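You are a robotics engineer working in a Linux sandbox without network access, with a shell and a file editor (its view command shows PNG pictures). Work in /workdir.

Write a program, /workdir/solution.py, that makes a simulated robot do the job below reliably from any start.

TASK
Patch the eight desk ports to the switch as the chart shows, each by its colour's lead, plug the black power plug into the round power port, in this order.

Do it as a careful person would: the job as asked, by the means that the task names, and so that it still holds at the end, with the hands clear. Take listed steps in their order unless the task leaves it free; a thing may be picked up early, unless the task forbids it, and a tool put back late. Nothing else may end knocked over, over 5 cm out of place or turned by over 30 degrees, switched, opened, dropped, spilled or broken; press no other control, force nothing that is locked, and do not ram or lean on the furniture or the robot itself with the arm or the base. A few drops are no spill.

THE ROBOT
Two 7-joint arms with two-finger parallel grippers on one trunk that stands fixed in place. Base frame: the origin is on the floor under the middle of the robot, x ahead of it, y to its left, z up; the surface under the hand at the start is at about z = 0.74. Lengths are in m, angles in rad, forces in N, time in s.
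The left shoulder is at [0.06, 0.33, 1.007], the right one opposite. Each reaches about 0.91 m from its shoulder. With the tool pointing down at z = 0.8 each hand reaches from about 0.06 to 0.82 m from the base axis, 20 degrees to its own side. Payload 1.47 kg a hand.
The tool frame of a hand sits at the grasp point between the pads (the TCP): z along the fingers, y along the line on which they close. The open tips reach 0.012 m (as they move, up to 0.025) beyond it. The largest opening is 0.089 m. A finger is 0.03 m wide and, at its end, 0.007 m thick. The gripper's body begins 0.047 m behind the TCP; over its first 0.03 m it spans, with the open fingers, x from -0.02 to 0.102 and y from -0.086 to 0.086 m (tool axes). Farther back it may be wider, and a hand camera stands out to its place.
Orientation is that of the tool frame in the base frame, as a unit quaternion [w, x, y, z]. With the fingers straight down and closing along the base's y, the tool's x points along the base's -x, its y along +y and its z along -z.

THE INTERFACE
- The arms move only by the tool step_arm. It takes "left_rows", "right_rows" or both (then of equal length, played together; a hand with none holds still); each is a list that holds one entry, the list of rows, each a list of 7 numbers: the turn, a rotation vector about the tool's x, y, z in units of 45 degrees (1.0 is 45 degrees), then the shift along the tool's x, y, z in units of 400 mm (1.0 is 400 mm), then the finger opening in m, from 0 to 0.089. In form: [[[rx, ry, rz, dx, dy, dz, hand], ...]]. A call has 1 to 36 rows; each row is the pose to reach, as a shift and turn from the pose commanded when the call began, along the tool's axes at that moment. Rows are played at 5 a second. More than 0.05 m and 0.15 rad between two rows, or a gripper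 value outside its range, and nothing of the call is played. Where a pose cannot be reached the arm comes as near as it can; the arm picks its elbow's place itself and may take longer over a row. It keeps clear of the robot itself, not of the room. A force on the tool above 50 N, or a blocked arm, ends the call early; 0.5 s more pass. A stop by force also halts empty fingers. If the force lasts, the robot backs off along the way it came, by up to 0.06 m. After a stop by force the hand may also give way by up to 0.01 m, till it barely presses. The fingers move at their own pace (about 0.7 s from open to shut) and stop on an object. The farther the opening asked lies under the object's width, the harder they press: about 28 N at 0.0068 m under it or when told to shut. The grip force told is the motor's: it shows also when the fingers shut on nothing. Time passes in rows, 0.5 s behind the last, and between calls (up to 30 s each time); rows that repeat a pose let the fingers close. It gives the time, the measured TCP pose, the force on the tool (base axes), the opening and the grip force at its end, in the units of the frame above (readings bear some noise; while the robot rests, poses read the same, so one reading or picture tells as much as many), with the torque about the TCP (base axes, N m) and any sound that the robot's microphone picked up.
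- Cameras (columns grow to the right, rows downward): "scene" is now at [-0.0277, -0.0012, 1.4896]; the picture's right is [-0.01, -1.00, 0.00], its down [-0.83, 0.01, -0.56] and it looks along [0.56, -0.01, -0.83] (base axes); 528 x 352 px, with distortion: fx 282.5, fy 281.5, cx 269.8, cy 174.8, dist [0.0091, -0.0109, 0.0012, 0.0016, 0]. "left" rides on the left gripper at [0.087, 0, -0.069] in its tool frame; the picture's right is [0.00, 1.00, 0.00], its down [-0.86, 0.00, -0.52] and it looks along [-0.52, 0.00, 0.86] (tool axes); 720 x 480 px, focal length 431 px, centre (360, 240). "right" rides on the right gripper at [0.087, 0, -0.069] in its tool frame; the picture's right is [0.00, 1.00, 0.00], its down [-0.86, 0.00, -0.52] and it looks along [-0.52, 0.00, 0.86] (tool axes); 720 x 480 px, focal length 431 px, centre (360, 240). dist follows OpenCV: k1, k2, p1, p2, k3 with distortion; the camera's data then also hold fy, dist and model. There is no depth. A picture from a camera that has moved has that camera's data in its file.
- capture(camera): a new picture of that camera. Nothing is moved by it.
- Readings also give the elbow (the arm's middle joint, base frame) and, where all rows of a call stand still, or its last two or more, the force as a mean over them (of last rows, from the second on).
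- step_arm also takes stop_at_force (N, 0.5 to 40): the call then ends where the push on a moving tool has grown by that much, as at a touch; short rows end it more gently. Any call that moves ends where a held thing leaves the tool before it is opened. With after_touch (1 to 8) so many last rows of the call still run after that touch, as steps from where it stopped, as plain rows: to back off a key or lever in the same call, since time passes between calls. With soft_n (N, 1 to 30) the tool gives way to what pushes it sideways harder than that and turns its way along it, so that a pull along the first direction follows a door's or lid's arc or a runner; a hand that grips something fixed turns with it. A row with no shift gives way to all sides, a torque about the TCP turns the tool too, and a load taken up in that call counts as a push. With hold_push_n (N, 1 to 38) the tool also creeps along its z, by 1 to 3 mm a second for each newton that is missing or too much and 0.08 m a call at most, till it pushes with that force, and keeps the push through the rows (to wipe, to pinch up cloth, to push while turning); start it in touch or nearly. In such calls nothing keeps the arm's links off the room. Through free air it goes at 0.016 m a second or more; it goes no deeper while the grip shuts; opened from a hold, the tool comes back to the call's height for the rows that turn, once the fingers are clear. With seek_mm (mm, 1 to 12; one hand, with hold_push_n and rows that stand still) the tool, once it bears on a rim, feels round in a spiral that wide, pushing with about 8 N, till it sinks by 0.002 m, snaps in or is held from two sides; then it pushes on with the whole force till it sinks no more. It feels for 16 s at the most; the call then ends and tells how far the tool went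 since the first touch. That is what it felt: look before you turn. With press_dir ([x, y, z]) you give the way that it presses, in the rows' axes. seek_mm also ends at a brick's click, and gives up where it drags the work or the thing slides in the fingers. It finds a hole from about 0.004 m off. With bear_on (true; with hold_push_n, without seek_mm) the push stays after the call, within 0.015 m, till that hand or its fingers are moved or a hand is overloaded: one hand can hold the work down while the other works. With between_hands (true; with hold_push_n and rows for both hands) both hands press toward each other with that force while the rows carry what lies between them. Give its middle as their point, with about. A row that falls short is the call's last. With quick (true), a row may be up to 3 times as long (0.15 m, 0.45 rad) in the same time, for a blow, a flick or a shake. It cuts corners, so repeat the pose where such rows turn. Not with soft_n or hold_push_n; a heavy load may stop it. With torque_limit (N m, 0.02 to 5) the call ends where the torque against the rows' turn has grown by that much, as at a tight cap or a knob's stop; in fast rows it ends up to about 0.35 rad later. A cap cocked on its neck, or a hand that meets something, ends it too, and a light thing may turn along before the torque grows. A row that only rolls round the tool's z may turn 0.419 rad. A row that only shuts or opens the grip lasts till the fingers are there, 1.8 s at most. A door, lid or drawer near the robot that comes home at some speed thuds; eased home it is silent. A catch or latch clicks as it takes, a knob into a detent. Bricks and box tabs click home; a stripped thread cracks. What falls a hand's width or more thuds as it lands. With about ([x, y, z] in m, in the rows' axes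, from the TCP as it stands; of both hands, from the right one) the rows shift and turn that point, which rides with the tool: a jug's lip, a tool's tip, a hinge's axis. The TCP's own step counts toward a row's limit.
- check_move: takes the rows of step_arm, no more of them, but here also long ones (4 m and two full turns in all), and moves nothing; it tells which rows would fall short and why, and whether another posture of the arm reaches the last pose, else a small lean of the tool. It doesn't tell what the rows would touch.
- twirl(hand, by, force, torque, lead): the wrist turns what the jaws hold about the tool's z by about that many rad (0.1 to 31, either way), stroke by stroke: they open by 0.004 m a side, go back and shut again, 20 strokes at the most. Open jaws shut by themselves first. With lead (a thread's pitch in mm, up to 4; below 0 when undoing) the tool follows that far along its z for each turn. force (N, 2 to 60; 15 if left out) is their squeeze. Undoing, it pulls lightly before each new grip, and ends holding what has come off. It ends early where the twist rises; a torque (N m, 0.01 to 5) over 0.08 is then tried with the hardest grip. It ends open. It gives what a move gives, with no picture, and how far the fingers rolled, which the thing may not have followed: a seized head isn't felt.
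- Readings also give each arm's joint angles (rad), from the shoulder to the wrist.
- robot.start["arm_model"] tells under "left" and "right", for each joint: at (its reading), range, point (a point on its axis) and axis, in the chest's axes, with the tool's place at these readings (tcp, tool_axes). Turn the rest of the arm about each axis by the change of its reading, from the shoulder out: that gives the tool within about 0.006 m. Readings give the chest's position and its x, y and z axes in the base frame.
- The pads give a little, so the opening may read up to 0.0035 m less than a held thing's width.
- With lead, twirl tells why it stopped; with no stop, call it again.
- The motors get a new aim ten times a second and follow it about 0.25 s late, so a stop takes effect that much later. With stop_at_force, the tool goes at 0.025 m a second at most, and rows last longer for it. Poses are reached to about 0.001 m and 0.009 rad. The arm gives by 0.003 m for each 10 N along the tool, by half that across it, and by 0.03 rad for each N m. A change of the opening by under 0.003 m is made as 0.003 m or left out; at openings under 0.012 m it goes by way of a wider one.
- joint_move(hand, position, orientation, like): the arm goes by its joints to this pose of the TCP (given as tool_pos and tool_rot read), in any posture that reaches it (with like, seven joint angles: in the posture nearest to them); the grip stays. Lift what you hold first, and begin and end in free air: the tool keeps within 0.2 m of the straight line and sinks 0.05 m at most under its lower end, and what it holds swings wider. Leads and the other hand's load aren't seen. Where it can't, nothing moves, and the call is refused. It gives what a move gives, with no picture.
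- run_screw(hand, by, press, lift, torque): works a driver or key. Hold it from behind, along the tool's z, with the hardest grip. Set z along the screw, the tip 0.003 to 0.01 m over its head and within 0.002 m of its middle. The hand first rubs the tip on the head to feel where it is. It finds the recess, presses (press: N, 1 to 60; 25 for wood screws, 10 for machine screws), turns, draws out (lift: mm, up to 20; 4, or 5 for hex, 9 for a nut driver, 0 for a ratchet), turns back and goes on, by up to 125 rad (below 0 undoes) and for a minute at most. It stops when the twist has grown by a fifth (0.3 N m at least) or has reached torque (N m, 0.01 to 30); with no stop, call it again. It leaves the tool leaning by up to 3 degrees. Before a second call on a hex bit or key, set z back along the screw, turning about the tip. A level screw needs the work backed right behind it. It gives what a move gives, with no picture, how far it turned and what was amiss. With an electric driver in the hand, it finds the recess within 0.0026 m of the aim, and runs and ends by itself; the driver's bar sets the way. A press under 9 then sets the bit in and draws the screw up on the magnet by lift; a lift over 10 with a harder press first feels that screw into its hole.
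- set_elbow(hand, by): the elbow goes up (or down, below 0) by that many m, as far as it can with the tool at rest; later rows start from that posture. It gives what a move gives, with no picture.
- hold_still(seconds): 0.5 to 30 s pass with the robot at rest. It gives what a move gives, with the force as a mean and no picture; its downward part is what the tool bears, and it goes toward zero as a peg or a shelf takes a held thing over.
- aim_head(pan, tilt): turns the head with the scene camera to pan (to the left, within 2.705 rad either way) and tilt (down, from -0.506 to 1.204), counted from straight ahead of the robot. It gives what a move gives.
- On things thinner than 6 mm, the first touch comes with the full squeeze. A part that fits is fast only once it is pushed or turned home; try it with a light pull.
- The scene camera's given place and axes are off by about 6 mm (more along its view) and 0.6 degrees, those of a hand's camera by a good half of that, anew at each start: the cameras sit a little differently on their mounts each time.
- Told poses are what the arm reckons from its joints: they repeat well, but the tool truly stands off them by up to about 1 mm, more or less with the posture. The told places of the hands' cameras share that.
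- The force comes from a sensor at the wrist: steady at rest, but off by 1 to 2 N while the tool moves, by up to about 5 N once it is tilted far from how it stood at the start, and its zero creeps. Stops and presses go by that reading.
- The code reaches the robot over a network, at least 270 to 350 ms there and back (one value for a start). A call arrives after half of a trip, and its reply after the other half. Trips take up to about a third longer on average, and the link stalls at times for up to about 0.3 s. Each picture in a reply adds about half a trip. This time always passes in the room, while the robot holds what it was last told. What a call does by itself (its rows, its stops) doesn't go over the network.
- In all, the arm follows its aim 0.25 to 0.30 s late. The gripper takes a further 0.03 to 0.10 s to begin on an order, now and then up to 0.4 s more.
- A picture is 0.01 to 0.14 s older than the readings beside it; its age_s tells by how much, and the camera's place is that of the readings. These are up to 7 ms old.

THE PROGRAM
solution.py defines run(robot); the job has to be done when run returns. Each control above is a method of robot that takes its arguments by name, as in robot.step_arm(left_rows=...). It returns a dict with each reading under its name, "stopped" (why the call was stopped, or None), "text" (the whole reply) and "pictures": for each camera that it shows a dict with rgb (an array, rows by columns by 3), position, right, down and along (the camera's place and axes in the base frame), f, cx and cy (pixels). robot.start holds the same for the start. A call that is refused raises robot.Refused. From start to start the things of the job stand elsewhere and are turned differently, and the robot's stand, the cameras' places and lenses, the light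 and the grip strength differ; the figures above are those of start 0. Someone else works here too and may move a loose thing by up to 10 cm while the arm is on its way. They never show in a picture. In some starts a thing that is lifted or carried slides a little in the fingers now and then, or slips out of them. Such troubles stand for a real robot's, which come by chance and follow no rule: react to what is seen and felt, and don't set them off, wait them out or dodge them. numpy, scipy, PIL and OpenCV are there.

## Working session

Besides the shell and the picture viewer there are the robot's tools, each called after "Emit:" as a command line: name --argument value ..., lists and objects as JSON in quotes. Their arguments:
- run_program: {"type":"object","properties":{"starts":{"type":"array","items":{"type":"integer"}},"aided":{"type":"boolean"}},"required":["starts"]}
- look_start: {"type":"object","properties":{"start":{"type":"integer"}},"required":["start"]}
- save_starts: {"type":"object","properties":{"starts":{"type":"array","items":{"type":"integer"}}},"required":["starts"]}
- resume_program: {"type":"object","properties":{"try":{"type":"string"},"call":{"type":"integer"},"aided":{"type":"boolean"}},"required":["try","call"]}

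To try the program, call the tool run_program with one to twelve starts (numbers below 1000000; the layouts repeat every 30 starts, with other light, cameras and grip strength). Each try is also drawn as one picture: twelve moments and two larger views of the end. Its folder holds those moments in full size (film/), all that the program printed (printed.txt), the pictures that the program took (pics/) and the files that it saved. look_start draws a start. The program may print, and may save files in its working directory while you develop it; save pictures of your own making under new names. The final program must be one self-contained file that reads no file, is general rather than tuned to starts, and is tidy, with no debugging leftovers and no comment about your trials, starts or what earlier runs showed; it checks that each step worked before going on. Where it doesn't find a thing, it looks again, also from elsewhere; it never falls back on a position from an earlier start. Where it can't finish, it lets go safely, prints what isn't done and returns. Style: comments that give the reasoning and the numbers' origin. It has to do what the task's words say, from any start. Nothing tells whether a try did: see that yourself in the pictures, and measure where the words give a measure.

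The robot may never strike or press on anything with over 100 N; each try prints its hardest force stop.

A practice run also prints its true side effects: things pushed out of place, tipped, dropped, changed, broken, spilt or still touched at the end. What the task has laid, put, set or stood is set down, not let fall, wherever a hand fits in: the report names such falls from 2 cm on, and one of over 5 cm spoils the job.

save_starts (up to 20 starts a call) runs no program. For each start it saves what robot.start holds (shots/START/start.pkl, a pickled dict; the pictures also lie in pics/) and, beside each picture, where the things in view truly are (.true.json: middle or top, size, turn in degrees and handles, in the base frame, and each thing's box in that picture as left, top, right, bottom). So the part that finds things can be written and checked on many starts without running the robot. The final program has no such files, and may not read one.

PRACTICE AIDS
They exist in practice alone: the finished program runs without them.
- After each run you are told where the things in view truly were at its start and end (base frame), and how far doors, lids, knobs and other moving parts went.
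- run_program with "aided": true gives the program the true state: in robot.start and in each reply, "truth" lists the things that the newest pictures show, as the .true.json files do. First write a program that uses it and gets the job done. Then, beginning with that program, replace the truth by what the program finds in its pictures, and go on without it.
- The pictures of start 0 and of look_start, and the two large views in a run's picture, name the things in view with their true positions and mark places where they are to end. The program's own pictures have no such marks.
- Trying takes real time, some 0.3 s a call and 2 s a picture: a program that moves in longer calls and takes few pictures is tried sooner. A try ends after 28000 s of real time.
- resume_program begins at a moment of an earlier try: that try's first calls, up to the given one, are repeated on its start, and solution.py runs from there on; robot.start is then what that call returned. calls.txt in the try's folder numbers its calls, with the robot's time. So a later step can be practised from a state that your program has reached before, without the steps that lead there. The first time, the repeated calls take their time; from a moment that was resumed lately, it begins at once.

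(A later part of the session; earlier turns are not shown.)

```bash
cd /workdir; cat src/h_job.py
```

```text
TIP = 0.0245
GRIP_BACK = 0.011
PLUG_AXIS = 0.006
CARRY_Z = TABLE + 0.11
CLEAR_Z = TABLE + 0.16
SNAG = 10.0
TIME_LIMIT = 6000


@dataclass
class Grip:
    arm: Arm
    pose: np.ndarray
    place: Frame
    opening: float
    cost: float = 0.0
    direct: bool = False
    on_cable: bool = False
    twin_side: float = 0.0

    def moved(self, spot):
        point = spot.out(self.place.into(self.arm.rack.into(self.pose[:3])))
        return stance(self.arm.rack.out(point), self.pose[3] + wrap(spot.yaw - self.place.yaw), *self.pose[4:])

    def holding(self, centre, heading, roll=0.0):
        rack = self.arm.rack
        offset = tool_frame(self.pose).into(rack.out(self.place.out(PLUG_AXIS * UP))) * [1, 0, 1]
        yaw = self.pose[3] + wrap(heading - self.place.yaw)
        pose = stance(rack.out(centre), yaw + wrap(2 * (rack.yaw + heading - yaw)) / 2, self.pose[4], roll)
        return shifted(pose, -tool_frame(pose).axes @ offset)

    def seating(self, shape, port, depth):
        return self.holding(port + [depth - shape.tip, 0, 0], 0.0)

    @property
    def in_tool(self):
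        return tool_frame(self.holding(np.zeros(3), 0.0)).inverse() * self.arm.rack

    def allow_for(self, slip):
        lying = self.arm.rack * self.place * Frame.level(0, 0, PLUG_AXIS, 0)
        self.pose = pose_of(lying * (self.in_tool * slip).inverse(), self.pose[3])


def grip_pose(arm, point, yaw, pitch, roll, tips, opening):
    pose = arm.at(point, yaw, pitch, roll)
    pose[2] += tips + 0.012 * abs(pitch) + (opening / 2 + 0.004) * abs(roll)
    pose[:3] -= TIP * tool_frame(pose).axes[:, 2]
    return pose


LEANS = sorted([(0, 0), (0.08, 0), (-0.08, 0), (0.15, 0), (-0.15, 0)]
               + [tuple(size * unit(way)[:2]) for size in (0.1, 0.2, 0.3) for way in np.arange(8) * np.pi / 4],
               key=lambda lean: 3 * abs(lean[0]) + 5 * abs(lean[1]))


def grips_at(arm, place, offset, tips, opening, choices):
    point = place.out(offset)
    for half_turns in range(-2, 4):
        upright = grip_pose(arm, point, place.yaw + np.pi * half_turns, 0, 0, tips, opening)
        stretch, turn = arm.bearing(upright)
        if stretch < 0.72 and -0.6 < turn < 6.3:
            poses = (grip_pose(arm, point, place.yaw + np.pi * half_turns, *lean, tips, opening) for lean in LEANS)
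            usable = (pose for pose in poses if arm.reaches(pose) and arm.reaches(shifted(pose, 0.09 * UP)) and arm.clears(pose, opening))
            for pose in itertools.islice(usable, choices):
                yield pose, 3 * abs(pose[4]) + 5 * abs(pose[5]) + 0.3 * (half_turns % 2) + arm.strain(pose)


def seating_strain(grip, shape, port):
    poses = [grip.seating(shape, port + [0, 0, rise], depth) for rise, depth in [(0, 0.02), (0.035, -0.012), (0, 0.009)]]
    if all(map(grip.arm.reaches, poses)) and grip.arm.clears(poses[-1], shape.width, between_plugs=True):
        return grip.arm.strain(poses[0])
    return None


class Stuck(Exception):
    pass


class Job:
    def __init__(self, robot):
        self.robot = robot
        self.arms = [Arm(robot, "left"), Arm(robot, "right")]
        self.active = self.arms[0]
        self.ports = {}
        self.seated = set()
        self.where = {}
        self.over = collections.Counter()
        self.afresh()

    def afresh(self):
        self.failed, self.spots = [], []
        self.rolled = self.balked = self.misses = 0

    def use(self, arm):
        for other in self.arms:
            if other is not arm:
                other.park()
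        self.active = arm
        return arm

    def find_rack(self):
        yield rough_rack(View(self.robot.start["pictures"]["scene"]))[1]
        for pan in (0.0, 0.3, -0.3):
            self.active.park()
            self.robot.aim_head(pan=pan, tilt=0.9)
            yield rough_rack(View(self.robot.capture(camera="scene")["pictures"]["scene"]))[1]

    def measure_rack(self, arm, guesses):
        for retry, rack in enumerate(guesses):
            views = []
            for (x, y, z), yaw, pitch in [((-0.13, 0.03, 0.20), 0, 0.45), ((-0.07, 0.05, 0.12), 0, 0.6),
                                          ((-0.05, 0.06, 0.11), 0.7, 0.2), ((-0.04, 0.10, 0.11), 1.3, 0.0)]:
                pose = stance(rack.out([x - 0.01 * retry, arm.side * (y - 0.015 * retry), z]), arm.side * yaw, pitch)
                if arm.reaches(pose):
                    (arm.move if views else self.use(arm).travel)(pose)
                    views.append(arm.look())
                    if len(views) == 1:
                        score, rack = fine_rack(views[0], rack)
                        note("fine", score)  # DEBUG
                        if score < 0.5:
                            break
            fit = calibrate(views, rack) if len(views) > 1 else None
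            if fit:
                arm.rack, arm.error = fit
                note("calib", arm.rack.origin, arm.rack.yaw, arm.error)  # DEBUG
                return [(view, arm.rack) for view in views]
            note("!calib")  # DEBUG
        raise Stuck("the switch and the panel were not found")

    def read_chart(self, arm):
        for place in ([-0.10, 0.22, 0.24], [-0.06, 0.17, 0.28], [-0.14, 0.27, 0.27], [-0.02, 0.22, 0.24]):
            pose = arm.at(place, 0, 0.85)
            pose[3] = max(0, arm.azimuth(pose) + 0.1)
            self.use(arm).travel(pose)
            view = arm.look()
            score, chart = find_chart(view, arm.rack)
            names, doubt = read_swatches([(view, chart)], CHART_SQUARES, grid(0, [-0.004, 0, 0.004], [-0.003, 0.003]))
            note("chart", score, arm.rack.into(chart.origin), names, doubt)  # DEBUG
            if score > 0.8 and doubt < 0.3:
                for hand in self.arms:
                    hand.solids = np.vstack([SOLIDS, CHART_STEPS + arm.rack.into(chart.origin)])
                return names
        raise Stuck("the chart could not be read")

    def face_ports(self, side, height):
        arm = self.arms[side < 0]
        self.use(arm).travel(arm.at([-0.09, side * 0.06, height], 0, 0.5))
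        return arm.look(), arm.rack

    def read_desks(self, sights):
        closer = ([self.face_ports(side, height) for side in (1, -1)] for height in (0.15, 0.20))
        for views in itertools.chain([sights], closer):
            names, doubt = read_swatches(views, PANEL_PORTS, grid(0, [-0.0095, 0, 0.0095], [-0.0095, 0.0095]))
            note(names, doubt)  # DEBUG
            if doubt < 0.3:
                return names
        raise Stuck("the colours of the desk ports could not be read")

    def survey_side(self, arm):
        for x, y in [(0.06, 0.24), (0.06, 0.41), (-0.08, 0.41), (-0.08, 0.22)]:
            self.overview(np.array([x, arm.side * y - 0.015]), arm)

    def survey(self):
        left, right = self.arms
        left.park()
        right.park()
        sights = self.measure_rack(right, self.find_rack())
        self.survey_side(right)
        sights += self.measure_rack(left, [right.rack] * 3)
        chart = self.read_chart(left)
        self.survey_side(left)
        desks = self.read_desks(sights)
        self.ports = {colour: [SWITCH_PORTS[chart.index(colour)], PANEL_PORTS[desks.index(colour)]] for colour in COLOURS}
        self.ports["black"] = [POWER_PORT]

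    def plan_from(self, arm, floor=0.0, view=None):
        return Plan(view or arm.look(), arm.rack, arm.solids, floor)

    def mark_seated(self, colour, end):
        self.seated.add((colour, end))
        for arm in self.arms:
            arm.solids = np.vstack([arm.solids, [self.ports[colour][end] + [[-0.031, -0.007, -0.006], [0, 0.007, 0.006]]]])

    def overview(self, spot, arm=None):
        options = []
        for hand in [arm] if arm else self.arms:
            pose = hand.at([*spot, 0.22])
            pose[3] = hand.side * max(0, hand.side * hand.azimuth(pose) + 0.35)
            pose = shifted(pose, -0.05 * unit(pose[3]))
            away = np.linalg.norm(pose[:2] - hand.shoulder[:2])
            short = away - np.clip(away, 0.24, 0.64)
            options.append((abs(short) + 0.03 * (hand is not self.active), hand, shifted(pose, -short * unit(hand.azimuth(pose)))))
        _, arm, pose = min(options, key=lambda option: option[0])
        self.use(arm).travel(pose)
        view = arm.look()
        plan = self.plan_from(arm, view=view)
        for colour in LABEL:
            if not any((colour, end) in self.seated for end in (0, 1)):
                plugs = [plug.place.origin[:2] for plug in plan.plugs(colour) if plug.score > 0.7]
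                if plugs:
                    self.where[colour] = np.mean(plugs, axis=0)
                for other, length in plan.lying_on(colour).items():
                    self.over[other, colour] = max(self.over[other, colour], length)
        return plan, view

    def side_of(self, colour):
        return 1 if self.where.get(colour, self.ports[colour][0])[1] > -0.015 else -1

    def open_ends(self, colour):
        return [end for end in range(len(self.ports[colour])) if (colour, end) not in self.seated]

    def search(self, colour):
        side = self.side_of(colour)
        spots = [self.where[colour]] if colour in self.where else []
        spots += [np.array([x, s * y]) for s in (side, -side) for x, y in [(-0.08, 0.24), (0.1, 0.27), (-0.06, 0.03), (-0.06, 0.45), (0.1, 0.45)]]
        best = (0, None)
        for count, spot in enumerate(spots):
            plan, view = self.overview(spot)
            for level in (plan, self.plan_from(self.active, SWITCH_TOP, view)):
                if level.plugs(colour):
                    return level
            best = max(best, (sum(map(len, plan.trails(colour))), plan), key=lambda option: option[0])
            if count >= 3 and best[0] > 20:
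                break
        return best[1]

    def next_end(self, colour, twin_side):
        ends = self.open_ends(colour)
        crossing = len(ends) == 2 and twin_side * (self.ports[colour][0][1] - self.ports[colour][1][1]) > 1.5 * PITCH
        return 1 if crossing else ends[0]

    def penalty(self, arm, pose):
        near = [grip for grip in self.failed if np.linalg.norm(grip.pose[:3] - pose[:3]) < 0.015]
        return sum(2.0 if grip.arm is arm and abs(grip.pose[3] - pose[3]) < 0.3 else 1.0 for grip in near)

    def plug_grips(self, plan, colour, plug, port):
        shape = shape_of(colour)
        room, opening = plan.finger_room(colour, plug.place), shape.width + 0.009
        note("   plug", plug.place.origin.round(4), round(plug.place.yaw, 2), round(plug.score, 2), room)  # DEBUG
        for arm in self.arms if room else []:
            aside, tips = room
            for pose, awkward in grips_at(arm, plug.place, [-GRIP_BACK, aside, 0], tips, opening, 7):
                grip = Grip(arm, pose, plug.place, opening, awkward + 10 * tips + 0.1 * (arm is not self.active) + self.penalty(arm, pose))
                yield replace(grip, cost=grip.cost + 1.2)
                strain = seating_strain(grip, shape, port)
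                if strain is not None:
                    yield replace(grip, cost=grip.cost + strain + 10 * abs(pose[5]), direct=True)

    def cable_grips(self, plan, colour, place, trail):
        for pinch, far, crowd in sorted(plan.pinches(colour, trail), key=lambda pinch: 8 * pinch[1] + 15 * pinch[2])[:18:3]:
            for arm in self.arms:
                for pose, awkward in grips_at(arm, pinch, [0, 0, 0], 0.0003, 0.016, 1):
                    yield Grip(arm, pose, place, 0.016, 2.2 + awkward + 8 * far + 15 * crowd + self.penalty(arm, pose), on_cable=True)

    def options(self, plan, colour):
        plugs, ends, side = plan.plugs(colour), self.open_ends(colour), self.side_of(colour)
        for plug in plugs:
            twin_side = plan.twin_side(colour, plug) if len(ends) == 2 else 0
            port = self.ports[colour][self.next_end(colour, twin_side)]
            outer = min(plugs, key=lambda other: -side * other.place.origin[1]).place.origin
            shadowed = len(plugs) == len(ends) == 2 and outer[0] < 0 and side * (outer[1] - port[1]) < 0.05
            trail = plan.trail(colour, plug.place * Frame.level(shape_of(colour).boot, 0, 0, np.pi))
            for grip in itertools.chain(self.plug_grips(plan, colour, plug, port), self.cable_grips(plan, colour, plug.place, trail)):
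                if twin_side == -side:
                    extra = 4.0 if grip.direct else 0.0 if shadowed else 2.0
                else:
                    extra = 2.0 * shadowed
                if len(ends) == 2 and self.rolled > 2:
                    extra = 3.0 * (np.linalg.norm(plug.place.origin - self.spots[-1]) < 0.025)
                yield replace(grip, cost=grip.cost + extra, twin_side=twin_side)
        exits = [[self.ports[colour][0] - [0.033, 0, 0]], grid(0, np.arange(-0.14, 0.13, 0.01), 0)]
        anchors = [plan.cells(point) for end in range(len(self.ports[colour])) if end not in ends for point in exits[end]]
        for trail in [way for trail in plan.trails(colour) for way in (trail, trail[::-1])]:
            place = Frame.level(*trail[0, :2], plan.floor, np.arctan2(*(trail[0] - trail[5])[1::-1]))
            nearest = min([np.linalg.norm(plug.place.origin - place.origin) for plug in plugs], default=1.0)
            if nearest > 0.03:
                doubt = 0.5 + 8 * (nearest if len(plugs) >= len(ends) else rack_distance(trail[0]))
                doubt += 3 * any(np.linalg.norm(plan.cells(trail[0]) - cell) < 18 for cell in anchors)
                for grip in self.cable_grips(plan, colour, place, trail):
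                    yield replace(grip, cost=grip.cost + doubt)

    def staging(self, plan, grip, colour, port):
        arm, side, start = grip.arm, self.side_of(colour), grip.place.origin
        others = ((plan.things(colour) > 0) & (plan.labels != LABEL[colour]) | ~plan.seen).astype(np.uint8)
        twins = [plug.place for plug in plan.plugs(colour) if np.linalg.norm(plug.place.origin - start) > 0.008]
        for twin in twins:
            plan.fill(others, plan.outline([-0.02, -0.007, 0], [0.023, 0.007, 0.012], twin), 1)
        for name in COLOURS:
            if not self.open_ends(name):
                middle = plan.cells(np.mean(self.ports[name], axis=0) * [1, 1, 0])
                loop = np.argwhere(plan.things(colour) & (plan.labels == LABEL[name]))[:, ::-1]
                plan.fill(others, np.vstack([middle, loop[np.linalg.norm(loop - middle, axis=1) < 0.24 / plan.CELL]]), 1)
        room = ndimage.distance_transform_edt(others == 0).astype(np.float32) * plan.CELL
        x, y, turn = grid(np.arange(-0.11, 0.1, 0.015), np.arange(-0.45, 0.44, 0.015), [0, -0.4, 0.4, -0.8, 0.8]).T
        spots, heading = np.c_[x, y, 0 * x], grip.place.yaw + turn
        free = np.min([sample(room, plan.cells(spots + ahead * unit(heading))) for ahead in (-0.04, -0.01, 0.02)], axis=0)
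        cost = (np.linalg.norm(spots - start, axis=1) + 0.7 * np.hypot(x + 0.03, y - side * 0.26) + 0.1 * np.abs(turn)
                + 3 * np.maximum(0, 0.04 - free) + 2 * np.maximum(0, 0.2 - np.abs(y + 0.015)))
< truncated lines 301-370 >
...p=0.004, stop_at_force=8)
        if arm.pose[2] > grip.pose[2] + 0.004:
            return None
        arm.jaws(0.0)
        return None if arm.empty else replace(grip, pose=arm.pose)

    def square_up(self, grip, shape, port, way):
        arm, first, opening = grip.arm, grip, 0.022
        for roll in (0.45 * way, -0.45 * way):
            point, yaw = first.place.out([-GRIP_BACK, 0, 0]), first.pose[3] - arm.rack.yaw
            pose = grip_pose(arm, point, yaw, first.pose[4], roll, 0.001, opening)
            if not shape.fits(arm.width) and arm.reaches(pose) and arm.clears(pose, opening):
                arm.jaws(opening)
                arm.move(shifted(first.pose, 0.003 * UP), pose, step=0.006, stop_at_force=8)
                arm.jaws(0.0)
                note("   square", roll, arm.width)  # DEBUG
                grip = replace(grip, pose=arm.pose, place=first.place * Frame.level(0, 0, 0.002, 0))
        return replace(grip, direct=grip.direct and seating_strain(grip, shape, port) is not None)

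    def drag(self, grip, spot):
        arm, goal = grip.arm, grip.moved(spot)
        for lift in (0.005, 0.04, 0.08):
            done = arm.move(*(at_height(pose, goal[2] + lift) for pose in (arm.aim, goal)), step=0.01, stop_at_force=6)
            if done or arm.empty:
                break
        if lift > 0.005 and not arm.empty:
            arm.move(at_height(arm.aim, goal[2] + 0.005), step=0.01, stop_at_force=6)
        return done

    def carry(self, arm, goal, side):
        here, there = arm.rack.into(arm.aim[:3]), arm.rack.into(goal[:3])
        top = max(CARRY_Z, goal[2], arm.aim[2] + 0.01)
        ways = [at_height(arm.aim, top), at_height(goal, top), goal]
        edge = RACK_LEFT + 0.07 if side > 0 else RACK_RIGHT - 0.07
        beside, across = sorted([here, there], key=lambda point: -side * point[1])
        if side * beside[1] > side * edge - 0.06 > side * across[1]:
            corner = arm.at([-0.06, side * min(side * edge, side * beside[1]), 0])
            corner[3:] = goal[3:] + (0.3 if beside is here else 0.7) * (arm.aim[3:] - goal[3:])
            ways.insert(1, at_height(corner, top))
        return arm.move(*ways, step=0.025, stop_at_force=SNAG)

    def put_down(self, grip, goal, side):
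        arm = grip.arm
        for pose in (goal, grip.pose):
            if not arm.empty and self.carry(arm, shifted(pose, 0.015 * UP), side):
                break
        if not arm.empty:
            arm.move(at_height(arm.aim, pose[2]), step=0.004, stop_at_force=8)

    def let_go(self, arm, opening):
        arm.jaws(opening)
        for count in range(12):
            slack = arm.force
            clear = at_height(arm.aim, max(arm.aim[2] + 0.03, CLEAR_Z))
            if arm.move(clear, step=0.02, stop_at_force=SNAG * (1 + count // 4)):
                return
            pull = (arm.force - slack) * [1, 1, 0]
            arm.move(shifted(arm.aim, 0.02 * pull / max(np.linalg.norm(pull), 1)), step=0.01, stop_at_force=SNAG)
            other = arm.aim + [0, 0, 0, 0.8 * (-1) ** (count // 2), 0, 0] if count % 2 else arm.aim
            wide = (0.045, 0.0, OPEN)[count % 3]
            if count > 1 and arm.reaches(other) and arm.clears(other, wide):
                note("   !unhook", count)  # DEBUG
                arm.move(other, opening=wide, stop_at_force=SNAG)
        raise Stuck(f"the {arm.name} hand is caught in a lead")

    def poise(self, grip, colour, port, sweep, side, keen):
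        arm, shape = grip.arm, shape_of(colour)
        for _ in range(3):
            hover = grip.seating(shape, port + [0, sweep, 0.035], -0.012)
            if not arm.can_follow(at_height(arm.aim, max(arm.aim[2], CARRY_Z)), hover, grip.seating(shape, port, 0), grip.seating(shape, port, 0.015)):
                return False
            if not self.carry(arm, hover, side):
                return False
            if shape is POWER_PLUG:
                return True
            slip, evidence = slip_in_hand(arm.look(), arm.frame * grip.in_tool, colour)
            if slip is None:
                return False
            if evidence < (0.03 if keen else 0.1):
                return True
            grip.allow_for(slip)
            keen = False
            note("   !allow", grip.pose.round(3))  # DEBUG
            if seating_strain(grip, shape, port) is None:
                return False
        return False

    def insert(self, grip, colour, port, side):
        arm, shape = grip.arm, shape_of(colour)
        ahead, across = arm.rack.axes.T[:2]

        def nose(depth, dy=0.0, dz=0.0):
            return grip.seating(shape, port + [0, dy + arm.drift, dz + 0.0005], depth)

        for retry, sweep in enumerate((side * 0.06, -side * 0.04) if port[0] == 0 else (0.0, 0.0)):
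            if not arm.reaches(nose(-0.012, sweep, 0.035)):
                sweep /= 3
            if not self.poise(grip, colour, port, sweep, side, keen=retry > 0):
                return False
            ways = [nose(-0.003, sweep, 0.024), nose(-0.003, 0, 0.024)] if sweep else [nose(-0.01)]
            back = 0.0
            if arm.move(*ways, nose(-0.004), step=0.012, stop_at_force=SNAG):
                arm.settle(nose(-0.004))
                arm.look()  # DEBUG
                arm.heard, rest = "", arm.force
                home = self.feel_for_port(arm, nose, shape)
                if home is not None and not self.press(arm, home, rest) and self.is_caught(arm, home):
                    back = 0.007
                    note("   regrip")  # DEBUG
                    arm.jaws(shape.width + 0.004)
                    arm.move(shifted(arm.aim, -back * ahead), step=0.004, stop_at_force=SNAG)
                    arm.jaws(0.0)
                    self.press(arm, shifted(home, -back * ahead), rest)
                if "snap" in arm.heard:
                    arm.drift += 0.5 * np.clip((arm.pose - nose(0))[:3] @ across, -0.002, 0.002)
                    return True
                arm.move(shifted(arm.aim, (nose(-0.004 - back) - arm.aim)[:3] @ ahead * ahead), step=0.004)
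            if arm.empty:
                break
            away = shifted(arm.aim, (nose(-0.012 - back) - arm.aim)[:3] @ ahead * ahead)
            arm.move(away, at_height(away, nose(0, 0, 0.035)[2]), step=0.012, stop_at_force=2 * SNAG)
            if back:
                break
        return False

    def feel_for_port(self, arm, nose, shape):
        felt = []
        for dy, dz in [(0, 0), (0, 0.0025), (0.002, 0), (-0.002, 0), (0, -0.0025)]:
            if dy or dz:
                arm.move(nose(-0.004, dy, dz))
            rest = arm.force
            if not arm.move(nose(0.0055, dy, dz), step=0.004) or arm.empty:
                return None
            note("  probe", dy, dz, (arm.force - rest).round(1))  # DEBUG
            felt.append(((rest - arm.force)[0], dy, dz))
            if felt[-1][0] < 7.5 or "snap" in arm.heard:
                return nose(shape.tip - shape.front, dy, dz)
            arm.move(nose(-0.004, dy, dz))
        push, dy, dz = min(felt)
        if shape is POWER_PLUG and push < 13:
            arm.move(nose(-0.004, dy, dz))
            return nose(shape.tip - shape.front, dy, dz)
        return None

    def press(self, arm, home, rest):
        ahead, aside, beyond = arm.rack.axes[:, 0], np.zeros(3), 0.005
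        while beyond < 0.036 and not arm.empty and "snap" not in arm.heard:
            arm.move(shifted(home, beyond * (ahead + 0.15 * UP) + aside), step=0.004)
            load = arm.force - rest
            push = -load @ ahead
            past, *off_axis = (arm.pose - home)[:3] @ arm.rack.axes
            if arm.reading["stopped"] or push > 39 or past > 0.005 or np.hypot(*off_axis) > 0.0038:
                break
            aside += (load + push * ahead) / 5000
            beyond += min(0.005, (44 - push) / 2000)
        arm.move(shifted(arm.aim, (arm.pose[:3] - arm.aim[:3]) * 1.1))
        return "snap" in arm.heard

    def is_caught(self, arm, home):
        across = arm.rack.axes[:, 1]
        if arm.empty or np.linalg.norm((home - arm.pose)[:3]) > 0.008:
            return False
        here, forces = arm.aim, []
        for aside in (0.0025, -0.0025, 0.0):
            arm.move(shifted(here, aside * across))
            forces.append(arm.force @ across)
        note("   caught", forces)  # DEBUG
        return forces[1] - forces[0] > 7

    def tipping(self, grip, spot, way):
        arm = grip.arm
        for roll in (0.9 * way, 0.6 * way):
            pose = grip.holding(spot.out(0.023 * UP), spot.yaw, roll)
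            if arm.reaches(pose) and arm.clears(pose, 0.03) and arm.can_follow(at_height(pose, CARRY_Z), pose):
                note("   tipping", roll)  # DEBUG
                return pose
        return grip.holding(spot.out((PLUG_AXIS + 0.002) * UP), spot.yaw)

    def shake_out(self, arm, twirl):
        note("   shake", int(twirl))  # DEBUG
        level = at_height(arm.aim * [1, 1, 1, 1, 1, 0], CARRY_Z)
        rising = list(itertools.takewhile(arm.reaches, [shifted(level, rise * UP) for rise in np.arange(0.02, 0.25, 0.02)]))
        if arm.move(at_height(arm.aim, CARRY_Z), level, step=0.02, stop_at_force=6) and rising:
            arm.move(*rising, step=0.01, stop_at_force=4)
            high = shifted(arm.aim, -0.03 * UP)
            turned = high + [0, 0, 0, arm.side * np.pi * (1 if arm.bearing(high)[1] < 2.9 else -1), 0, 0]
            if twirl and arm.reaches(turned):
                arm.move(high, turned, at_height(turned, CARRY_Z), at_height(high, CARRY_Z), step=0.02, stop_at_force=6)
            arm.move(at_height(high, CARRY_Z), step=0.02, stop_at_force=6)

    def use_plug(self, grip, colour, end, spot):
        arm, port, shape, side = grip.arm, self.ports[colour][end], shape_of(colour), self.side_of(colour)
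        note("   width", arm.width, "" if shape.fits(arm.width) else "!odd")  # DEBUG
        way = (-1) ** self.rolled
        if colour != "black" and not shape.fits(arm.width):
            grip = self.square_up(grip, shape, port, way)
        if arm.empty:
            return False
        if colour != "black" and not shape.fits(arm.width):
            self.rolled += 1
            self.shake_out(arm, twirl=self.rolled % 3 == 0)
            self.put_down(grip, self.tipping(grip, spot, way), side)
            return False
        if grip.direct and shape.fits(arm.width):
            if self.insert(grip, colour, port, side):
                return True
            self.balked += 1
            if self.balked > 1 and colour != "black" and not arm.empty:
                if self.carry(arm, at_height(grip.moved(spot), CARRY_Z), side):
                    self.shake_out(arm, twirl=False)
        self.put_down(grip, grip.moved(spot), side)
        note("   lost" * arm.empty)  # DEBUG
        return False

    def attempt(self, colour):
        plan = self.search(colour)
        if plan and plan.plugs(colour):
            self.where[colour] = np.mean([plug.place.origin[:2] for plug in plan.plugs(colour)], axis=0)
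        grip, end, spot = self.choose(plan, colour) if plan else (None, None, None)
        if grip is None:
            note("   no grip")  # DEBUG
            self.where.pop(colour, None)
            return
        arm = grip.arm
        note("   grip", arm.name, grip.pose.round(3), "cost %.2f" % grip.cost, f"direct{end}" * int(grip.direct), "cable" * int(grip.on_cable), "outer" * int(grip.twin_side == -self.side_of(colour)))  # DEBUG
        note("   spot", spot.origin.round(3), round(spot.yaw, 2))  # DEBUG
        held = self.take(grip, colour, self.ports[colour][end])
        note("   not taken" * (held is None))  # DEBUG
        if held is None or held.on_cable and not self.drag(held, spot):
            self.failed.append(grip)
        elif not held.on_cable and self.use_plug(held, colour, end, spot):
            self.let_go(arm, shape_of(colour).width + 0.005)
            self.mark_seated(colour, end)
            self.afresh()
            return
        if held:
            self.spots.append(spot.origin)
            self.where[colour] = arm.rack.into(arm.aim[:3])[:2]
        self.let_go(arm, grip.opening)
        if arm.contorted:
            arm.park()

    def free_hand(self):
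        arm = self.active
        arm.aim = arm.pose
        if arm.opening == 0 and not arm.empty:
            arm.move(at_height(arm.aim, TABLE + 0.028), step=0.01, stop_at_force=5)
        if not arm.parked:
            self.let_go(arm, max(arm.width, 0.022))
            arm.park()

    def plug_in(self, colour):
        self.afresh()
        while self.open_ends(colour) and self.misses < 8:
            note("==", colour, len(self.ports[colour]) - len(self.open_ends(colour)), self.active.reading["clock"])  # DEBUG
            if self.active.reading["clock"] > TIME_LIMIT:
                raise Stuck("it is taking too long")
            self.misses += 1
            try:
                self.attempt(colour)
            except self.robot.Refused as error:
                note("!refused", error)  # DEBUG
                self.free_hand()
        self.active.park()

    def inspect(self):
        sights = [self.face_ports(side, 0.17) for side in (-1, 1)]
        self.active.park()
        for colour, end in sorted(self.seated):
            if colour != "black" and any(sight_port(view, rack, self.ports[colour][end], 0.002) is not None for view, rack in sights):
                note("!empty", colour, end)  # DEBUG
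                self.seated.remove((colour, end))

    def undone(self):
        return [colour for colour in LABEL if colour not in self.ports or self.open_ends(colour)]

    def patch(self):
        waiting = [colour for colour in self.undone() if colour != "black"]
        while waiting:
            colour = min(waiting, key=lambda name: np.linalg.norm(self.where.get(name, (0.15, 0.2)) - np.array([-0.06, -0.015]))
                         + 0.5 * sum(self.over[other, name] > self.over[name, other] + 2.5 for other in waiting))
            waiting.remove(colour)
            self.plug_in(colour)

    def work(self):
        self.survey()
        for _ in range(4):
            self.patch()
            note("== check 0", self.active.reading["clock"])  # DEBUG
            self.inspect()
            if self.undone() == ["black"]:
                self.plug_in("black")
                note("== end 0", self.active.reading["clock"])  # DEBUG
                self.inspect()
            if not self.undone():
                return


def run(robot):
    job = Job(robot)
    try:
        job.work()
    except (Stuck, robot.Refused) as error:
        print("Giving up:", error)
        with contextlib.suppress(Stuck, robot.Refused):
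            job.free_hand()
    undone = ["the power plug" if colour == "black" else f"the {colour} lead" for colour in job.undone()]
    print("Not plugged in: " + ", ".join(undone) if undone else "All eight leads and the power plug are in.")
```

```bash
cd /workdir; sed -n 295,375p src/h_job.py
```

```text
        room = ndimage.distance_transform_edt(others == 0).astype(np.float32) * plan.CELL
        x, y, turn = grid(np.arange(-0.11, 0.1, 0.015), np.arange(-0.45, 0.44, 0.015), [0, -0.4, 0.4, -0.8, 0.8]).T
        spots, heading = np.c_[x, y, 0 * x], grip.place.yaw + turn
        free = np.min([sample(room, plan.cells(spots + ahead * unit(heading))) for ahead in (-0.04, -0.01, 0.02)], axis=0)
        cost = (np.linalg.norm(spots - start, axis=1) + 0.7 * np.hypot(x + 0.03, y - side * 0.26) + 0.1 * np.abs(turn)
                + 3 * np.maximum(0, 0.04 - free) + 2 * np.maximum(0, 0.2 - np.abs(y + 0.015)))
        spread = 0.14 if self.rolled else 0.05
        for used in self.spots + ([] if grip.direct and not self.rolled else [start]):
            cost += 0.5 * np.maximum(0, 1 - np.linalg.norm(spots - used, axis=1) / spread)
        for twin in twins:
            cost += 10 * np.maximum(0, 0.025 + grip.twin_side * twin.into(spots)[:, 1]) * abs(grip.twin_side)
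        seated = [at for end, at in enumerate(self.ports[colour]) if end not in self.open_ends(colour)]
        if seated:
            free[np.linalg.norm(spots - seated[0] + [0.05, 0, 0], axis=1) > 0.33] = 0
        elif colour != "black":
            tail = spots - 0.12 * unit(heading)
            free[(tail[:, 0] < FRONT_EDGE) | (tail[:, 1] > LEFT_EDGE)] = 0
        home = Frame.level(0, 0, 0, 0)
        inserting = [hand for hand in self.arms for pitch in (0, 0.08, 0.15) if seating_strain(
            Grip(hand, grip_pose(hand, [-GRIP_BACK, 0, 0], 0, pitch, 0, 0.0025, 0), home, 0), shape_of(colour), port) is not None]
        apart = np.linalg.norm(spots[:, None] - np.clip(spots[:, None], arm.solids[:, 0], arm.solids[:, 1]), axis=2)
        roomy = (apart > np.where(arm.solids[:, 1, 2] > 0.1, 0.125, 0.04)).all(1)
        handy = np.any([np.abs(np.linalg.norm((arm.rack.out(spots) - hand.shoulder)[:, :2], axis=1) - 0.455) < 0.185 for hand in inserting], axis=0)
        for k in sorted(np.flatnonzero((free > 0.02) & roomy & handy), key=cost.__getitem__)[:300]:
            spot = Frame.level(*spots[k], heading[k])
            goal = grip.moved(spot)
            way = np.linspace(goal, grip.pose, 5 if grip.on_cable else 1, endpoint=False)
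            if arm.rack.into(goal[:3])[0] > FRONT_EDGE + 0.01 and all(arm.reaches(pose) and arm.clears(pose, grip.opening) for pose in way):
                return spot
        return None

    def choose(self, plan, colour):
        options = sorted(self.options(plan, colour), key=lambda grip: grip.cost)
        plans = [] if plan.floor else [plan]
        for rank, grip in enumerate(options[:25]):
            end = self.next_end(colour, grip.twin_side)
            for wider in [True] if self.rolled else [False, True]:
                if wider and len(plans) < 2 and (self.rolled or not grip.direct):
                    plans.append(self.overview(np.array([-0.03, self.side_of(colour) * 0.28]))[0])
                spot = next(filter(None, (self.staging(seen, grip, colour, self.ports[colour][end]) for seen in plans[-1 if wider else 0:])), None)
                if spot or grip.direct:
                    return grip, end, spot or grip.place
        return None, None, None

    def second_look(self, grip, colour, port):
        arm = grip.arm
        plan = self.plan_from(arm, grip.place.origin[2])
        if grip.on_cable:
            tips = arm.rack.into(tool_frame(grip.pose).out([0, 0, TIP]))
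            heading = grip.pose[3] - arm.rack.yaw
            pinch, cover = plan.on_cable(colour, tips, heading + np.arange(-0.5, 0.51, 0.1), 0.025)
            pose = grip.pose + np.r_[(arm.rack.axes @ (pinch.origin - tips))[:2], 0, wrap(pinch.yaw - heading), 0, 0]
            return replace(grip, pose=pose) if cover > 0.45 and arm.clears(shifted(pose, 0.003 * UP), grip.opening - 0.004) else None
        options = [(np.linalg.norm(new.pose[:3] - grip.pose[:3]) + 0.05 * np.abs(new.pose[3:] - grip.pose[3:]).sum(), new)
                   for plug in plan.plugs(colour) if plan.shows(colour, plug.place)
                   for new in self.plug_grips(plan, colour, plug, port) if new.arm is arm and (grip.direct or not new.direct)]
        change, new = min(options, key=lambda option: option[0] + 0.004 * option[1].cost, default=(1, None))
        return new if change < 0.03 else None

    def take(self, grip, colour, port):
        arm = self.use(grip.arm)
        for _ in range(3):
            hover = shifted(grip.pose, 0.1 * UP)
            if not arm.travel(hover, OPEN if arm.clears(hover, OPEN) else 0.04):
                return None
            grip, first = self.second_look(grip, colour, port), grip
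            if grip is None:
                return None
            if np.linalg.norm(grip.pose[:3] - first.pose[:3]) < 0.012:
                break
        arm.move(shifted(grip.pose, 0.1 * UP), opening=grip.opening)
        above = shifted(grip.pose, 0.016 * UP)
        if not arm.move(above, step=0.01, stop_at_force=SNAG):
            return None
        arm.settle(above)
        arm.move(grip.pose, step=0.004, stop_at_force=8)
        if arm.pose[2] > grip.pose[2] + 0.004:
            return None
        arm.jaws(0.0)
        return None if arm.empty else replace(grip, pose=arm.pose)
```

```bash
cd /workdir; cat src/f_plan.py
```

```text
FRONT_EDGE, LEFT_EDGE = -0.20, 0.455
TRAIL_STEP = 0.004
SOLIDS = np.array([[[0.0, RACK_RIGHT, 0], [PANEL_X, RACK_LEFT, SWITCH_TOP]],
                   [[PANEL_X, RACK_RIGHT, 0], [PANEL_X + PANEL_DEPTH, RACK_LEFT, PANEL_TOP]],
                   [[PANEL_X + PANEL_DEPTH, -0.04, 0], [0.45, 0.015, 0.04]],
                   [[0.30, -0.41, 0], [0.45, -0.31, 0.04]]])
CHART_STEPS = np.array([[[max(0.0, on_chart(0, z)[0, 0]) - 0.005, -0.215, 0], [0.2, 0.215, z + 0.09]] for z in (0.02, 0.11, 0.19, 0.27)])


def rack_distance(point):
    return np.linalg.norm((point - np.clip(point, SOLIDS[0, 0], SOLIDS[1, 1]))[:2])


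@dataclass(frozen=True)
class Shape:
    width: float
    height: float
    nose_width: float
    rear: float = -0.013
    front: float = 0.010
    tip: float = 0.023
    boot: float = -0.023

    def fits(self, width):
        widest = self.width if self.width > self.height else np.hypot(self.width, self.height)
        return self.width - 0.00075 < width < widest + 0.0008


PATCH_PLUG = Shape(0.014, 0.012, 0.012)
POWER_PLUG = Shape(0.012, 0.012, 0.0055, tip=0.0195, boot=-0.021)


def shape_of(colour):
    return POWER_PLUG if colour == "black" else PATCH_PLUG


PIVOT = np.array([-0.0045, 0, 0.001])
EDGES_FROM_BEHIND = np.array([[-0.0125, 0, -0.0055], [0.0095, 0, 0.0055], [0.023, 0, 0.004]])
EDGES_FROM_AHEAD = np.array([[-0.0125, 0, 0.0055], [0.0105, 0, 0.004], [0.0235, 0, 0.0035], [0.0235, 0, -0.004]])


def slip_in_hand(view, plug, colour):
    slips = grid(np.arange(-0.012, 0.0081, 0.00025), np.arange(-0.003, 0.0031, 0.001), np.arange(-0.7, 0.71, 0.025))
    turns = Rotation.from_euler("y", -slips[:, 2:]).as_matrix()
    origins = PIVOT - turns @ PIVOT + np.insert(slips[:, :2], 1, 0, axis=1)
    edges = EDGES_FROM_AHEAD if plug.into(view.pose.origin)[0] > 0 else EDGES_FROM_BEHIND
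    rows = view.project(plug.out(edges @ turns.transpose(0, 2, 1) + origins[:, None]))[..., 1]
    columns = view.project(plug.out(grid(0, np.linspace(-0.0055, 0.0055, 23), 0)))[:, 0]
    strip = cv2.GaussianBlur(view.rgb, (0, 0), 0.9)[:, np.round(columns).astype(int)]
    step = np.percentile(np.linalg.norm(np.gradient(np.log(strip + 8), axis=0), axis=2), 40, axis=1)
    score = np.interp(rows, np.arange(len(strip)), step / (step + 0.03)).mean(1) - np.abs(slips) @ [15, 25, 0.1]
    if colour in TINTS:
        hue, saturation, _ = cv2.split(cv2.cvtColor(strip, cv2.COLOR_RGB2HSV))
        own = (np.abs((hue - TINTS[colour][0] + 180) % 360 - 180) < 25) & (saturation > 0.4 * TINTS[colour][1])
        total = np.cumsum(np.clip((own.mean(1) - 0.7) / 0.2, 0, 1))
        body = np.sort(rows[:, :2])
        inside, around = (np.ptp(np.interp(body + [-margin, margin], np.arange(len(strip)) + 0.5, total), axis=1) for margin in (0, 25))
        score += inside / (around + np.ptp(body, axis=1) - inside) - 1
    best, square = score.argmax(), (np.abs(slips) < [0.0031, 0.0011, 0.11]).all(1)
    note("   slip", (slips[best] * [1000, 1000, 1]).round(2), "%.2f %.2f" % (score[best], score[best] - score[square].max()))  # DEBUG
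    return Frame(origins[best], turns[best]) if score[best] > 0.45 else None, score[best] - score[square].max()


@dataclass
class Sighting:
    place: Frame
    score: float


class Plan:
    CELL = 0.001
    CORNER = np.array([-0.24, -0.66])
    SIZE = (540, 1280)

    def __init__(self, view, rack, solids, floor=0.0):
        self.floor, self.level = floor, floor + 0.006
        self.eye = rack.into(view.pose.origin)
        cells = np.array([[0, 0], [0, 100], [100, 0], [100, 100]], float)
        rays = view.pose.into(rack.out(self.points(cells, self.level)))
        lens = np.array([[view.focal[0], 0, view.centre[0]], [0, view.focal[1], view.centre[1]], [0, 0, 1]])
        homography = lens @ np.array([(rays[2] - rays[0]) / 100, (rays[1] - rays[0]) / 100, rays[0]]).T

        def flatten(image):
            return cv2.warpPerspective(image, homography, self.SIZE[::-1], flags=cv2.INTER_LINEAR | cv2.WARP_INVERSE_MAP)

        rows, cols = np.indices(self.SIZE)
        depth = homography[2, 0] * cols + homography[2, 1] * rows + homography[2, 2]
        seen = ((flatten(view.free) > 0.99) & (depth > 0) & (depth < 0.55)).astype(np.uint8)
        seen[:round((FRONT_EDGE - self.CORNER[0]) / self.CELL)] = 0
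        self.table = seen.copy()
        if floor:
            top = np.zeros_like(seen)
            self.fill(top, self.outline(SOLIDS[0, 0] + floor * UP, SOLIDS[0, 1]), 1)
            seen &= top
        for low, high in solids:
            for image in [self.table, seen] if high[2] > floor else [self.table]:
                self.fill(image, self.outline(low - 0.003, high + 0.003), 0)
        self.seen = seen > 0
        rgb = flatten(cv2.GaussianBlur(view.rgb, (0, 0), 0.7))
        plain = rgb[::4, ::4][self.table[::4, ::4] > 0] if self.table[::4, ::4].any() else view.rgb.reshape(-1, 3)
        self.grey = np.median(plain, axis=0)
        self.rgb = rgb / self.grey
        self.labels = tint_labels(self.rgb)
        value = self.rgb.mean(2)
        bare = (self.seen & (cv2.dilate(self.labels, np.ones((9, 9), np.uint8)) == 0)).astype(np.float32)
        ground = np.where(bare, value, cv2.blur(value * bare, (61, 61)) / np.maximum(cv2.blur(bare, (61, 61)), 1e-3))
        contrast = value / np.maximum(cv2.medianBlur(np.clip(ground * 100, 0, 255).astype(np.uint8), 51) / 100, 0.05)
        neutral = (self.labels == 0) & (np.ptp(self.rgb, axis=2) < 0.2)
        self.contrast = contrast  # DEBUG
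        self.labels[neutral & (contrast > 1.27)] = LABEL["white"]
        self.labels[neutral & (contrast < 0.6) & (cols * self.CELL + self.CORNER[1] < LEFT_EDGE)] = LABEL["black"]
        self.labels[~self.seen] = 0
        self.sightings = {}

    def points(self, cells, z):
        xy = np.asarray(cells)[..., ::-1] * self.CELL + self.CORNER
        return np.concatenate([xy, np.full_like(xy[..., :1], z)], -1)

    def cells(self, points):
        drop = np.maximum(self.eye[2] - points[..., 2:], 0.02)
        xy = self.eye[:2] + (points[..., :2] - self.eye[:2]) * (self.eye[2] - self.level) / drop
        return ((xy - self.CORNER) / self.CELL)[..., ::-1]

    def outline(self, low, high, place=None):
        corners = grid(*np.array([low, high]).T)
        return self.cells(corners if place is None else place.out(corners))

    @staticmethod
    def fill(image, cells, value):
        cv2.fillConvexPoly(image, cv2.convexHull(np.round(cells * 16).astype(np.int32)), value, shift=4)

    def plug_parts(self, shape, place, corner, size):
        def draw(x0, x1, width, z0, z1):
            mask = np.zeros((size, size), np.uint8)
            thin = np.array([self.CELL, self.CELL, 0]) / 2
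            self.fill(mask, self.outline([x0, -width / 2, z0] + thin, [x1, width / 2, z1] - thin, place) - corner, 1)
            return mask

        axis = shape.height / 2
        body = draw(shape.rear, shape.front, shape.width, 0, shape.height)
        boot = draw(shape.boot, shape.rear, shape.width * 0.4, axis - 0.001, axis + 0.001) & ~body
        cable = draw(shape.boot - 0.01, shape.boot, shape.width * 0.2, axis - 0.001, axis) & ~body
        nose = draw(shape.front, shape.tip, shape.nose_width, axis - shape.nose_width / 3, axis + shape.nose_width / 3) & ~body
        return body, boot, cable, nose

    def template(self, colour, place, corner, size):
        body, boot, cable, nose = self.plug_parts(shape_of(colour), place, corner, size)
        wide = np.ones((7, 7), np.uint8)
        beside = cv2.dilate(body | boot, wide) & ~(body | boot | nose | cv2.dilate(cable, wide))
        ahead = nose if colour in TINTS else cv2.dilate(nose, wide) & ~(nose | body | beside)
        parts = ((body, 0.65), (boot, 0.2), (cable, 0.15), (beside, -0.7), (ahead, -0.4))
        return sum(mask * np.float32(weight / max(mask.sum(), 1)) for mask, weight in parts)

    def things(self, colour):
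        things = (self.labels > 0) & ((self.labels != LABEL["black"]) | (colour == "black"))
        return cv2.morphologyEx(things.astype(np.uint8), cv2.MORPH_OPEN, np.ones((2, 2), np.uint8))

    def share(self, image, place, xs, ys, z):
        points = grid(np.arange(*xs, self.CELL), np.arange(*ys, self.CELL), z)
        return sample(np.asarray(image, np.float32), self.cells(place.out(points))).mean()

    def finger_room(self, colour, place):
        shape, things = shape_of(colour), self.things(colour)
        others = things & (self.labels != LABEL[colour]) & (self.labels != LABEL["white"] if colour == "black" else 1)
        if self.share(others, place, (shape.boot, shape.front - 0.002), (-0.003, 0.003), 0.009) > 0.06:
            return None
        itself = np.zeros(self.SIZE, np.uint8)
        self.fill(itself, self.outline([shape.rear - 0.002, -shape.width / 2 - 0.002, 0], [shape.tip, shape.width / 2 + 0.002, 0.013], place), 1)
        thick = cv2.morphologyEx(things, cv2.MORPH_OPEN, np.ones((9, 9), np.uint8)) & ~itself
        things &= ~itself
        for neighbour in [plug for name in LABEL for plug in self.plugs(name)]:
            if np.linalg.norm(neighbour.place.origin - place.origin) > 0.008:
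                self.fill(thick, self.outline([shape.front, -0.005, 0.002], [shape.tip, 0.005, 0.01], neighbour.place), 1)
        sides = np.array([(-0.022, -0.009), (0.009, 0.022)])
        crowd, aside = min((max(self.share(thick, place, (-0.024, 0.003), ys + aside, 0.008) for ys in sides) + 8 * abs(aside), aside)
                           for aside in (0.0, -0.0025, 0.0025))
        if crowd > 0.1:
            return None
        over_cable = max(self.share(things & ~thick, place, (-0.024, 0.010), ys + aside, 0.002) for ys in sides) > 0.02
        return aside, 0.0052 if over_cable else 0.0025

    def trail(self, colour, place):
        own = cv2.GaussianBlur((self.labels == LABEL[colour]).astype(np.float32), (0, 0), 1.0)
        point, heading, turns = place.origin * [1, 1, 0] + (self.floor + 0.002) * UP, place.yaw, np.linspace(-0.6, 0.6, 25)
        points, found = [], 0
        while len(points) < min(found + 8, 110):
            points.append(point)
            cover = sample(own, self.cells(point + unit(heading + turns)[:, None] * np.arange(0.002, 0.013, 0.002)[:, None])).mean(1)
            k = (cover - 0.25 * turns ** 2).argmax()
            if cover[k] > 0.25:
                heading, found = heading + turns[k], len(points)
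            point = point + TRAIL_STEP * unit(heading)
        return np.array(points[:found]).reshape(-1, 3)

    def trails(self, colour):
        own = cv2.blur((self.labels == LABEL[colour]).astype(np.float32), (3, 3))
        seeds, trails = self.points(np.argwhere(own > 0.7)[:, ::-1], self.floor), []
        for _ in range(12):
            if len(seeds):
                seed = seeds[len(seeds) // 2]
                place, _ = self.on_cable(colour, seed, np.arange(0, np.pi, 0.2), 0.008)
                ahead, behind = (self.trail(colour, place * Frame.level(0, 0, 0, turn)) for turn in (0, np.pi))
                trails.append(np.vstack([behind[:0:-1], ahead]))
                seeds = seeds[np.linalg.norm(seeds[:, None] - np.vstack([seed, trails[-1]]), axis=2).min(1) > 0.008]
        return [trail for trail in trails if len(trail) > 12]

    def lying_on(self, colour):
        trails = self.trails(colour)
        if not trails:
            return {}
        cells = self.cells(np.vstack([np.linspace(trail[:-1], trail[1:], 4, endpoint=False).reshape(-1, 3) for trail in trails]))
        masks = {name: cv2.morphologyEx((self.labels == LABEL[name]).astype(np.float32), cv2.MORPH_OPEN, np.ones((2, 2))) for name in COLOURS}
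        return {name: sample(mask, cells).sum() for name, mask in masks.items() if name != colour}

    def twin_side(self, colour, plug):
        twins = [other.place for other in self.plugs(colour) if other is not plug]
        if twins:
            ahead = plug.place.axes[:, 0] + twins[0].axes[:, 0]
            return np.sign(np.cross(ahead, twins[0].origin - plug.place.origin)[2])
        own = self.labels == LABEL[colour]
        left, right = (self.share(own, plug.place, (-0.08, 0.03), ys, 0.002) for ys in [(0.009, 0.06), (-0.06, -0.009)])
        return np.sign(left - right) if abs(left - right) > 0.01 else 0

    def shows(self, colour, place):
        shape = shape_of(colour)
        return self.share(self.seen, place, (shape.rear - 0.002, shape.front + 0.003), (-0.005, 0.005), 0.006) > 0.93

    def on_cable(self, colour, point, headings, span):
        own = cv2.GaussianBlur((self.labels == LABEL[colour]).astype(np.float32), (0, 0), 1.0)
        headings, asides, _ = grid(headings, np.arange(-span, span + 1e-6, 0.001), 0).T
        places = [Frame.level(*point[:2], self.floor, heading) * Frame.level(0, aside, 0, 0) for heading, aside in zip(headings, asides)]
        line = grid(np.arange(-0.012, 0.0121, 0.002), 0, 0.002)
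        cover = sample(own, self.cells(np.array([place.out(line) for place in places]))).mean(1)
        best = (cover - 15 * np.maximum(0, np.abs(asides) - 0.008)).argmax()
        return places[best], cover[best]

    def pinches(self, colour, trail):
        own, blocked = (self.labels == LABEL[colour]).astype(np.float32), (self.things(colour) | ~self.seen).astype(np.float32)
        for k in range(3, len(trail) - 3):
            place = Frame.level(*trail[k, :2], self.floor, np.arctan2(*(trail[k - 3] - trail[k + 3])[1::-1]))
            crowd = max(self.share(blocked, place, (-0.017, 0.017), ys, 0.002) for ys in [(-0.018, -0.005), (0.005, 0.018)])
            if crowd < 0.15 and self.share(own, place, (-0.012, 0.012), (-0.001, 0.001), 0.002) > 0.65:
                yield place, k * TRAIL_STEP, crowd

    def plugs(self, colour):
        if colour not in self.sightings:
            self.sightings[colour] = self.match_plugs(colour)
        return self.sightings[colour]

    def match_plugs(self, colour):
        own = self.labels == LABEL[colour]
        thick = cv2.morphologyEx(own.astype(np.uint8), cv2.MORPH_OPEN, cv2.getStructuringElement(cv2.MORPH_ELLIPSE, (8, 8)))
        half, play = 42, 14
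        padded = cv2.GaussianBlur(np.pad(own.astype(np.float32), half + play), (0, 0), 0.7)
        found = []
        for _ in range(8):
            weight = cv2.blur(thick.astype(np.float32), (15, 15))
            row, col = np.unravel_index(weight.argmax(), weight.shape)
            if weight[row, col] < 0.25:
                break
            window = padded[row:row + 2 * (half + play) + 1, col:col + 2 * (half + play) + 1]
            middle = self.points([col, row], self.floor)

            def best(headings):
                fits = []
                for heading in headings:
                    model = self.template(colour, Frame.level(*middle, heading), [col - half, row - half], 2 * half + 1)
                    _, score, _, at = cv2.minMaxLoc(cv2.matchTemplate(window, model, cv2.TM_CCORR))
                    fits.append((score, heading, np.array(at) - play))
                return max(fits, key=lambda fit: fit[0])

            score, heading, shift = best(best(np.arange(0, 2 * np.pi, 0.17))[1] + np.arange(-0.12, 0.13, 0.02))
            place = Frame.level(*self.points(np.array([col, row]) + shift, self.floor), heading)
            cv2.circle(thick, (int(col), int(row)), 7, 0, -1)
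            if score > 0.66:
                self.fill(thick, self.outline([-0.02, -0.008, 0], [0.024, 0.008, 0.012], place), 0)
                found.append(Sighting(place, score))
        found.sort(key=lambda plug: -plug.score)
        return [plug for k, plug in enumerate(found)
                if all(np.linalg.norm(plug.place.origin - other.place.origin) > 0.012 for other in found[:k])][:2]
```

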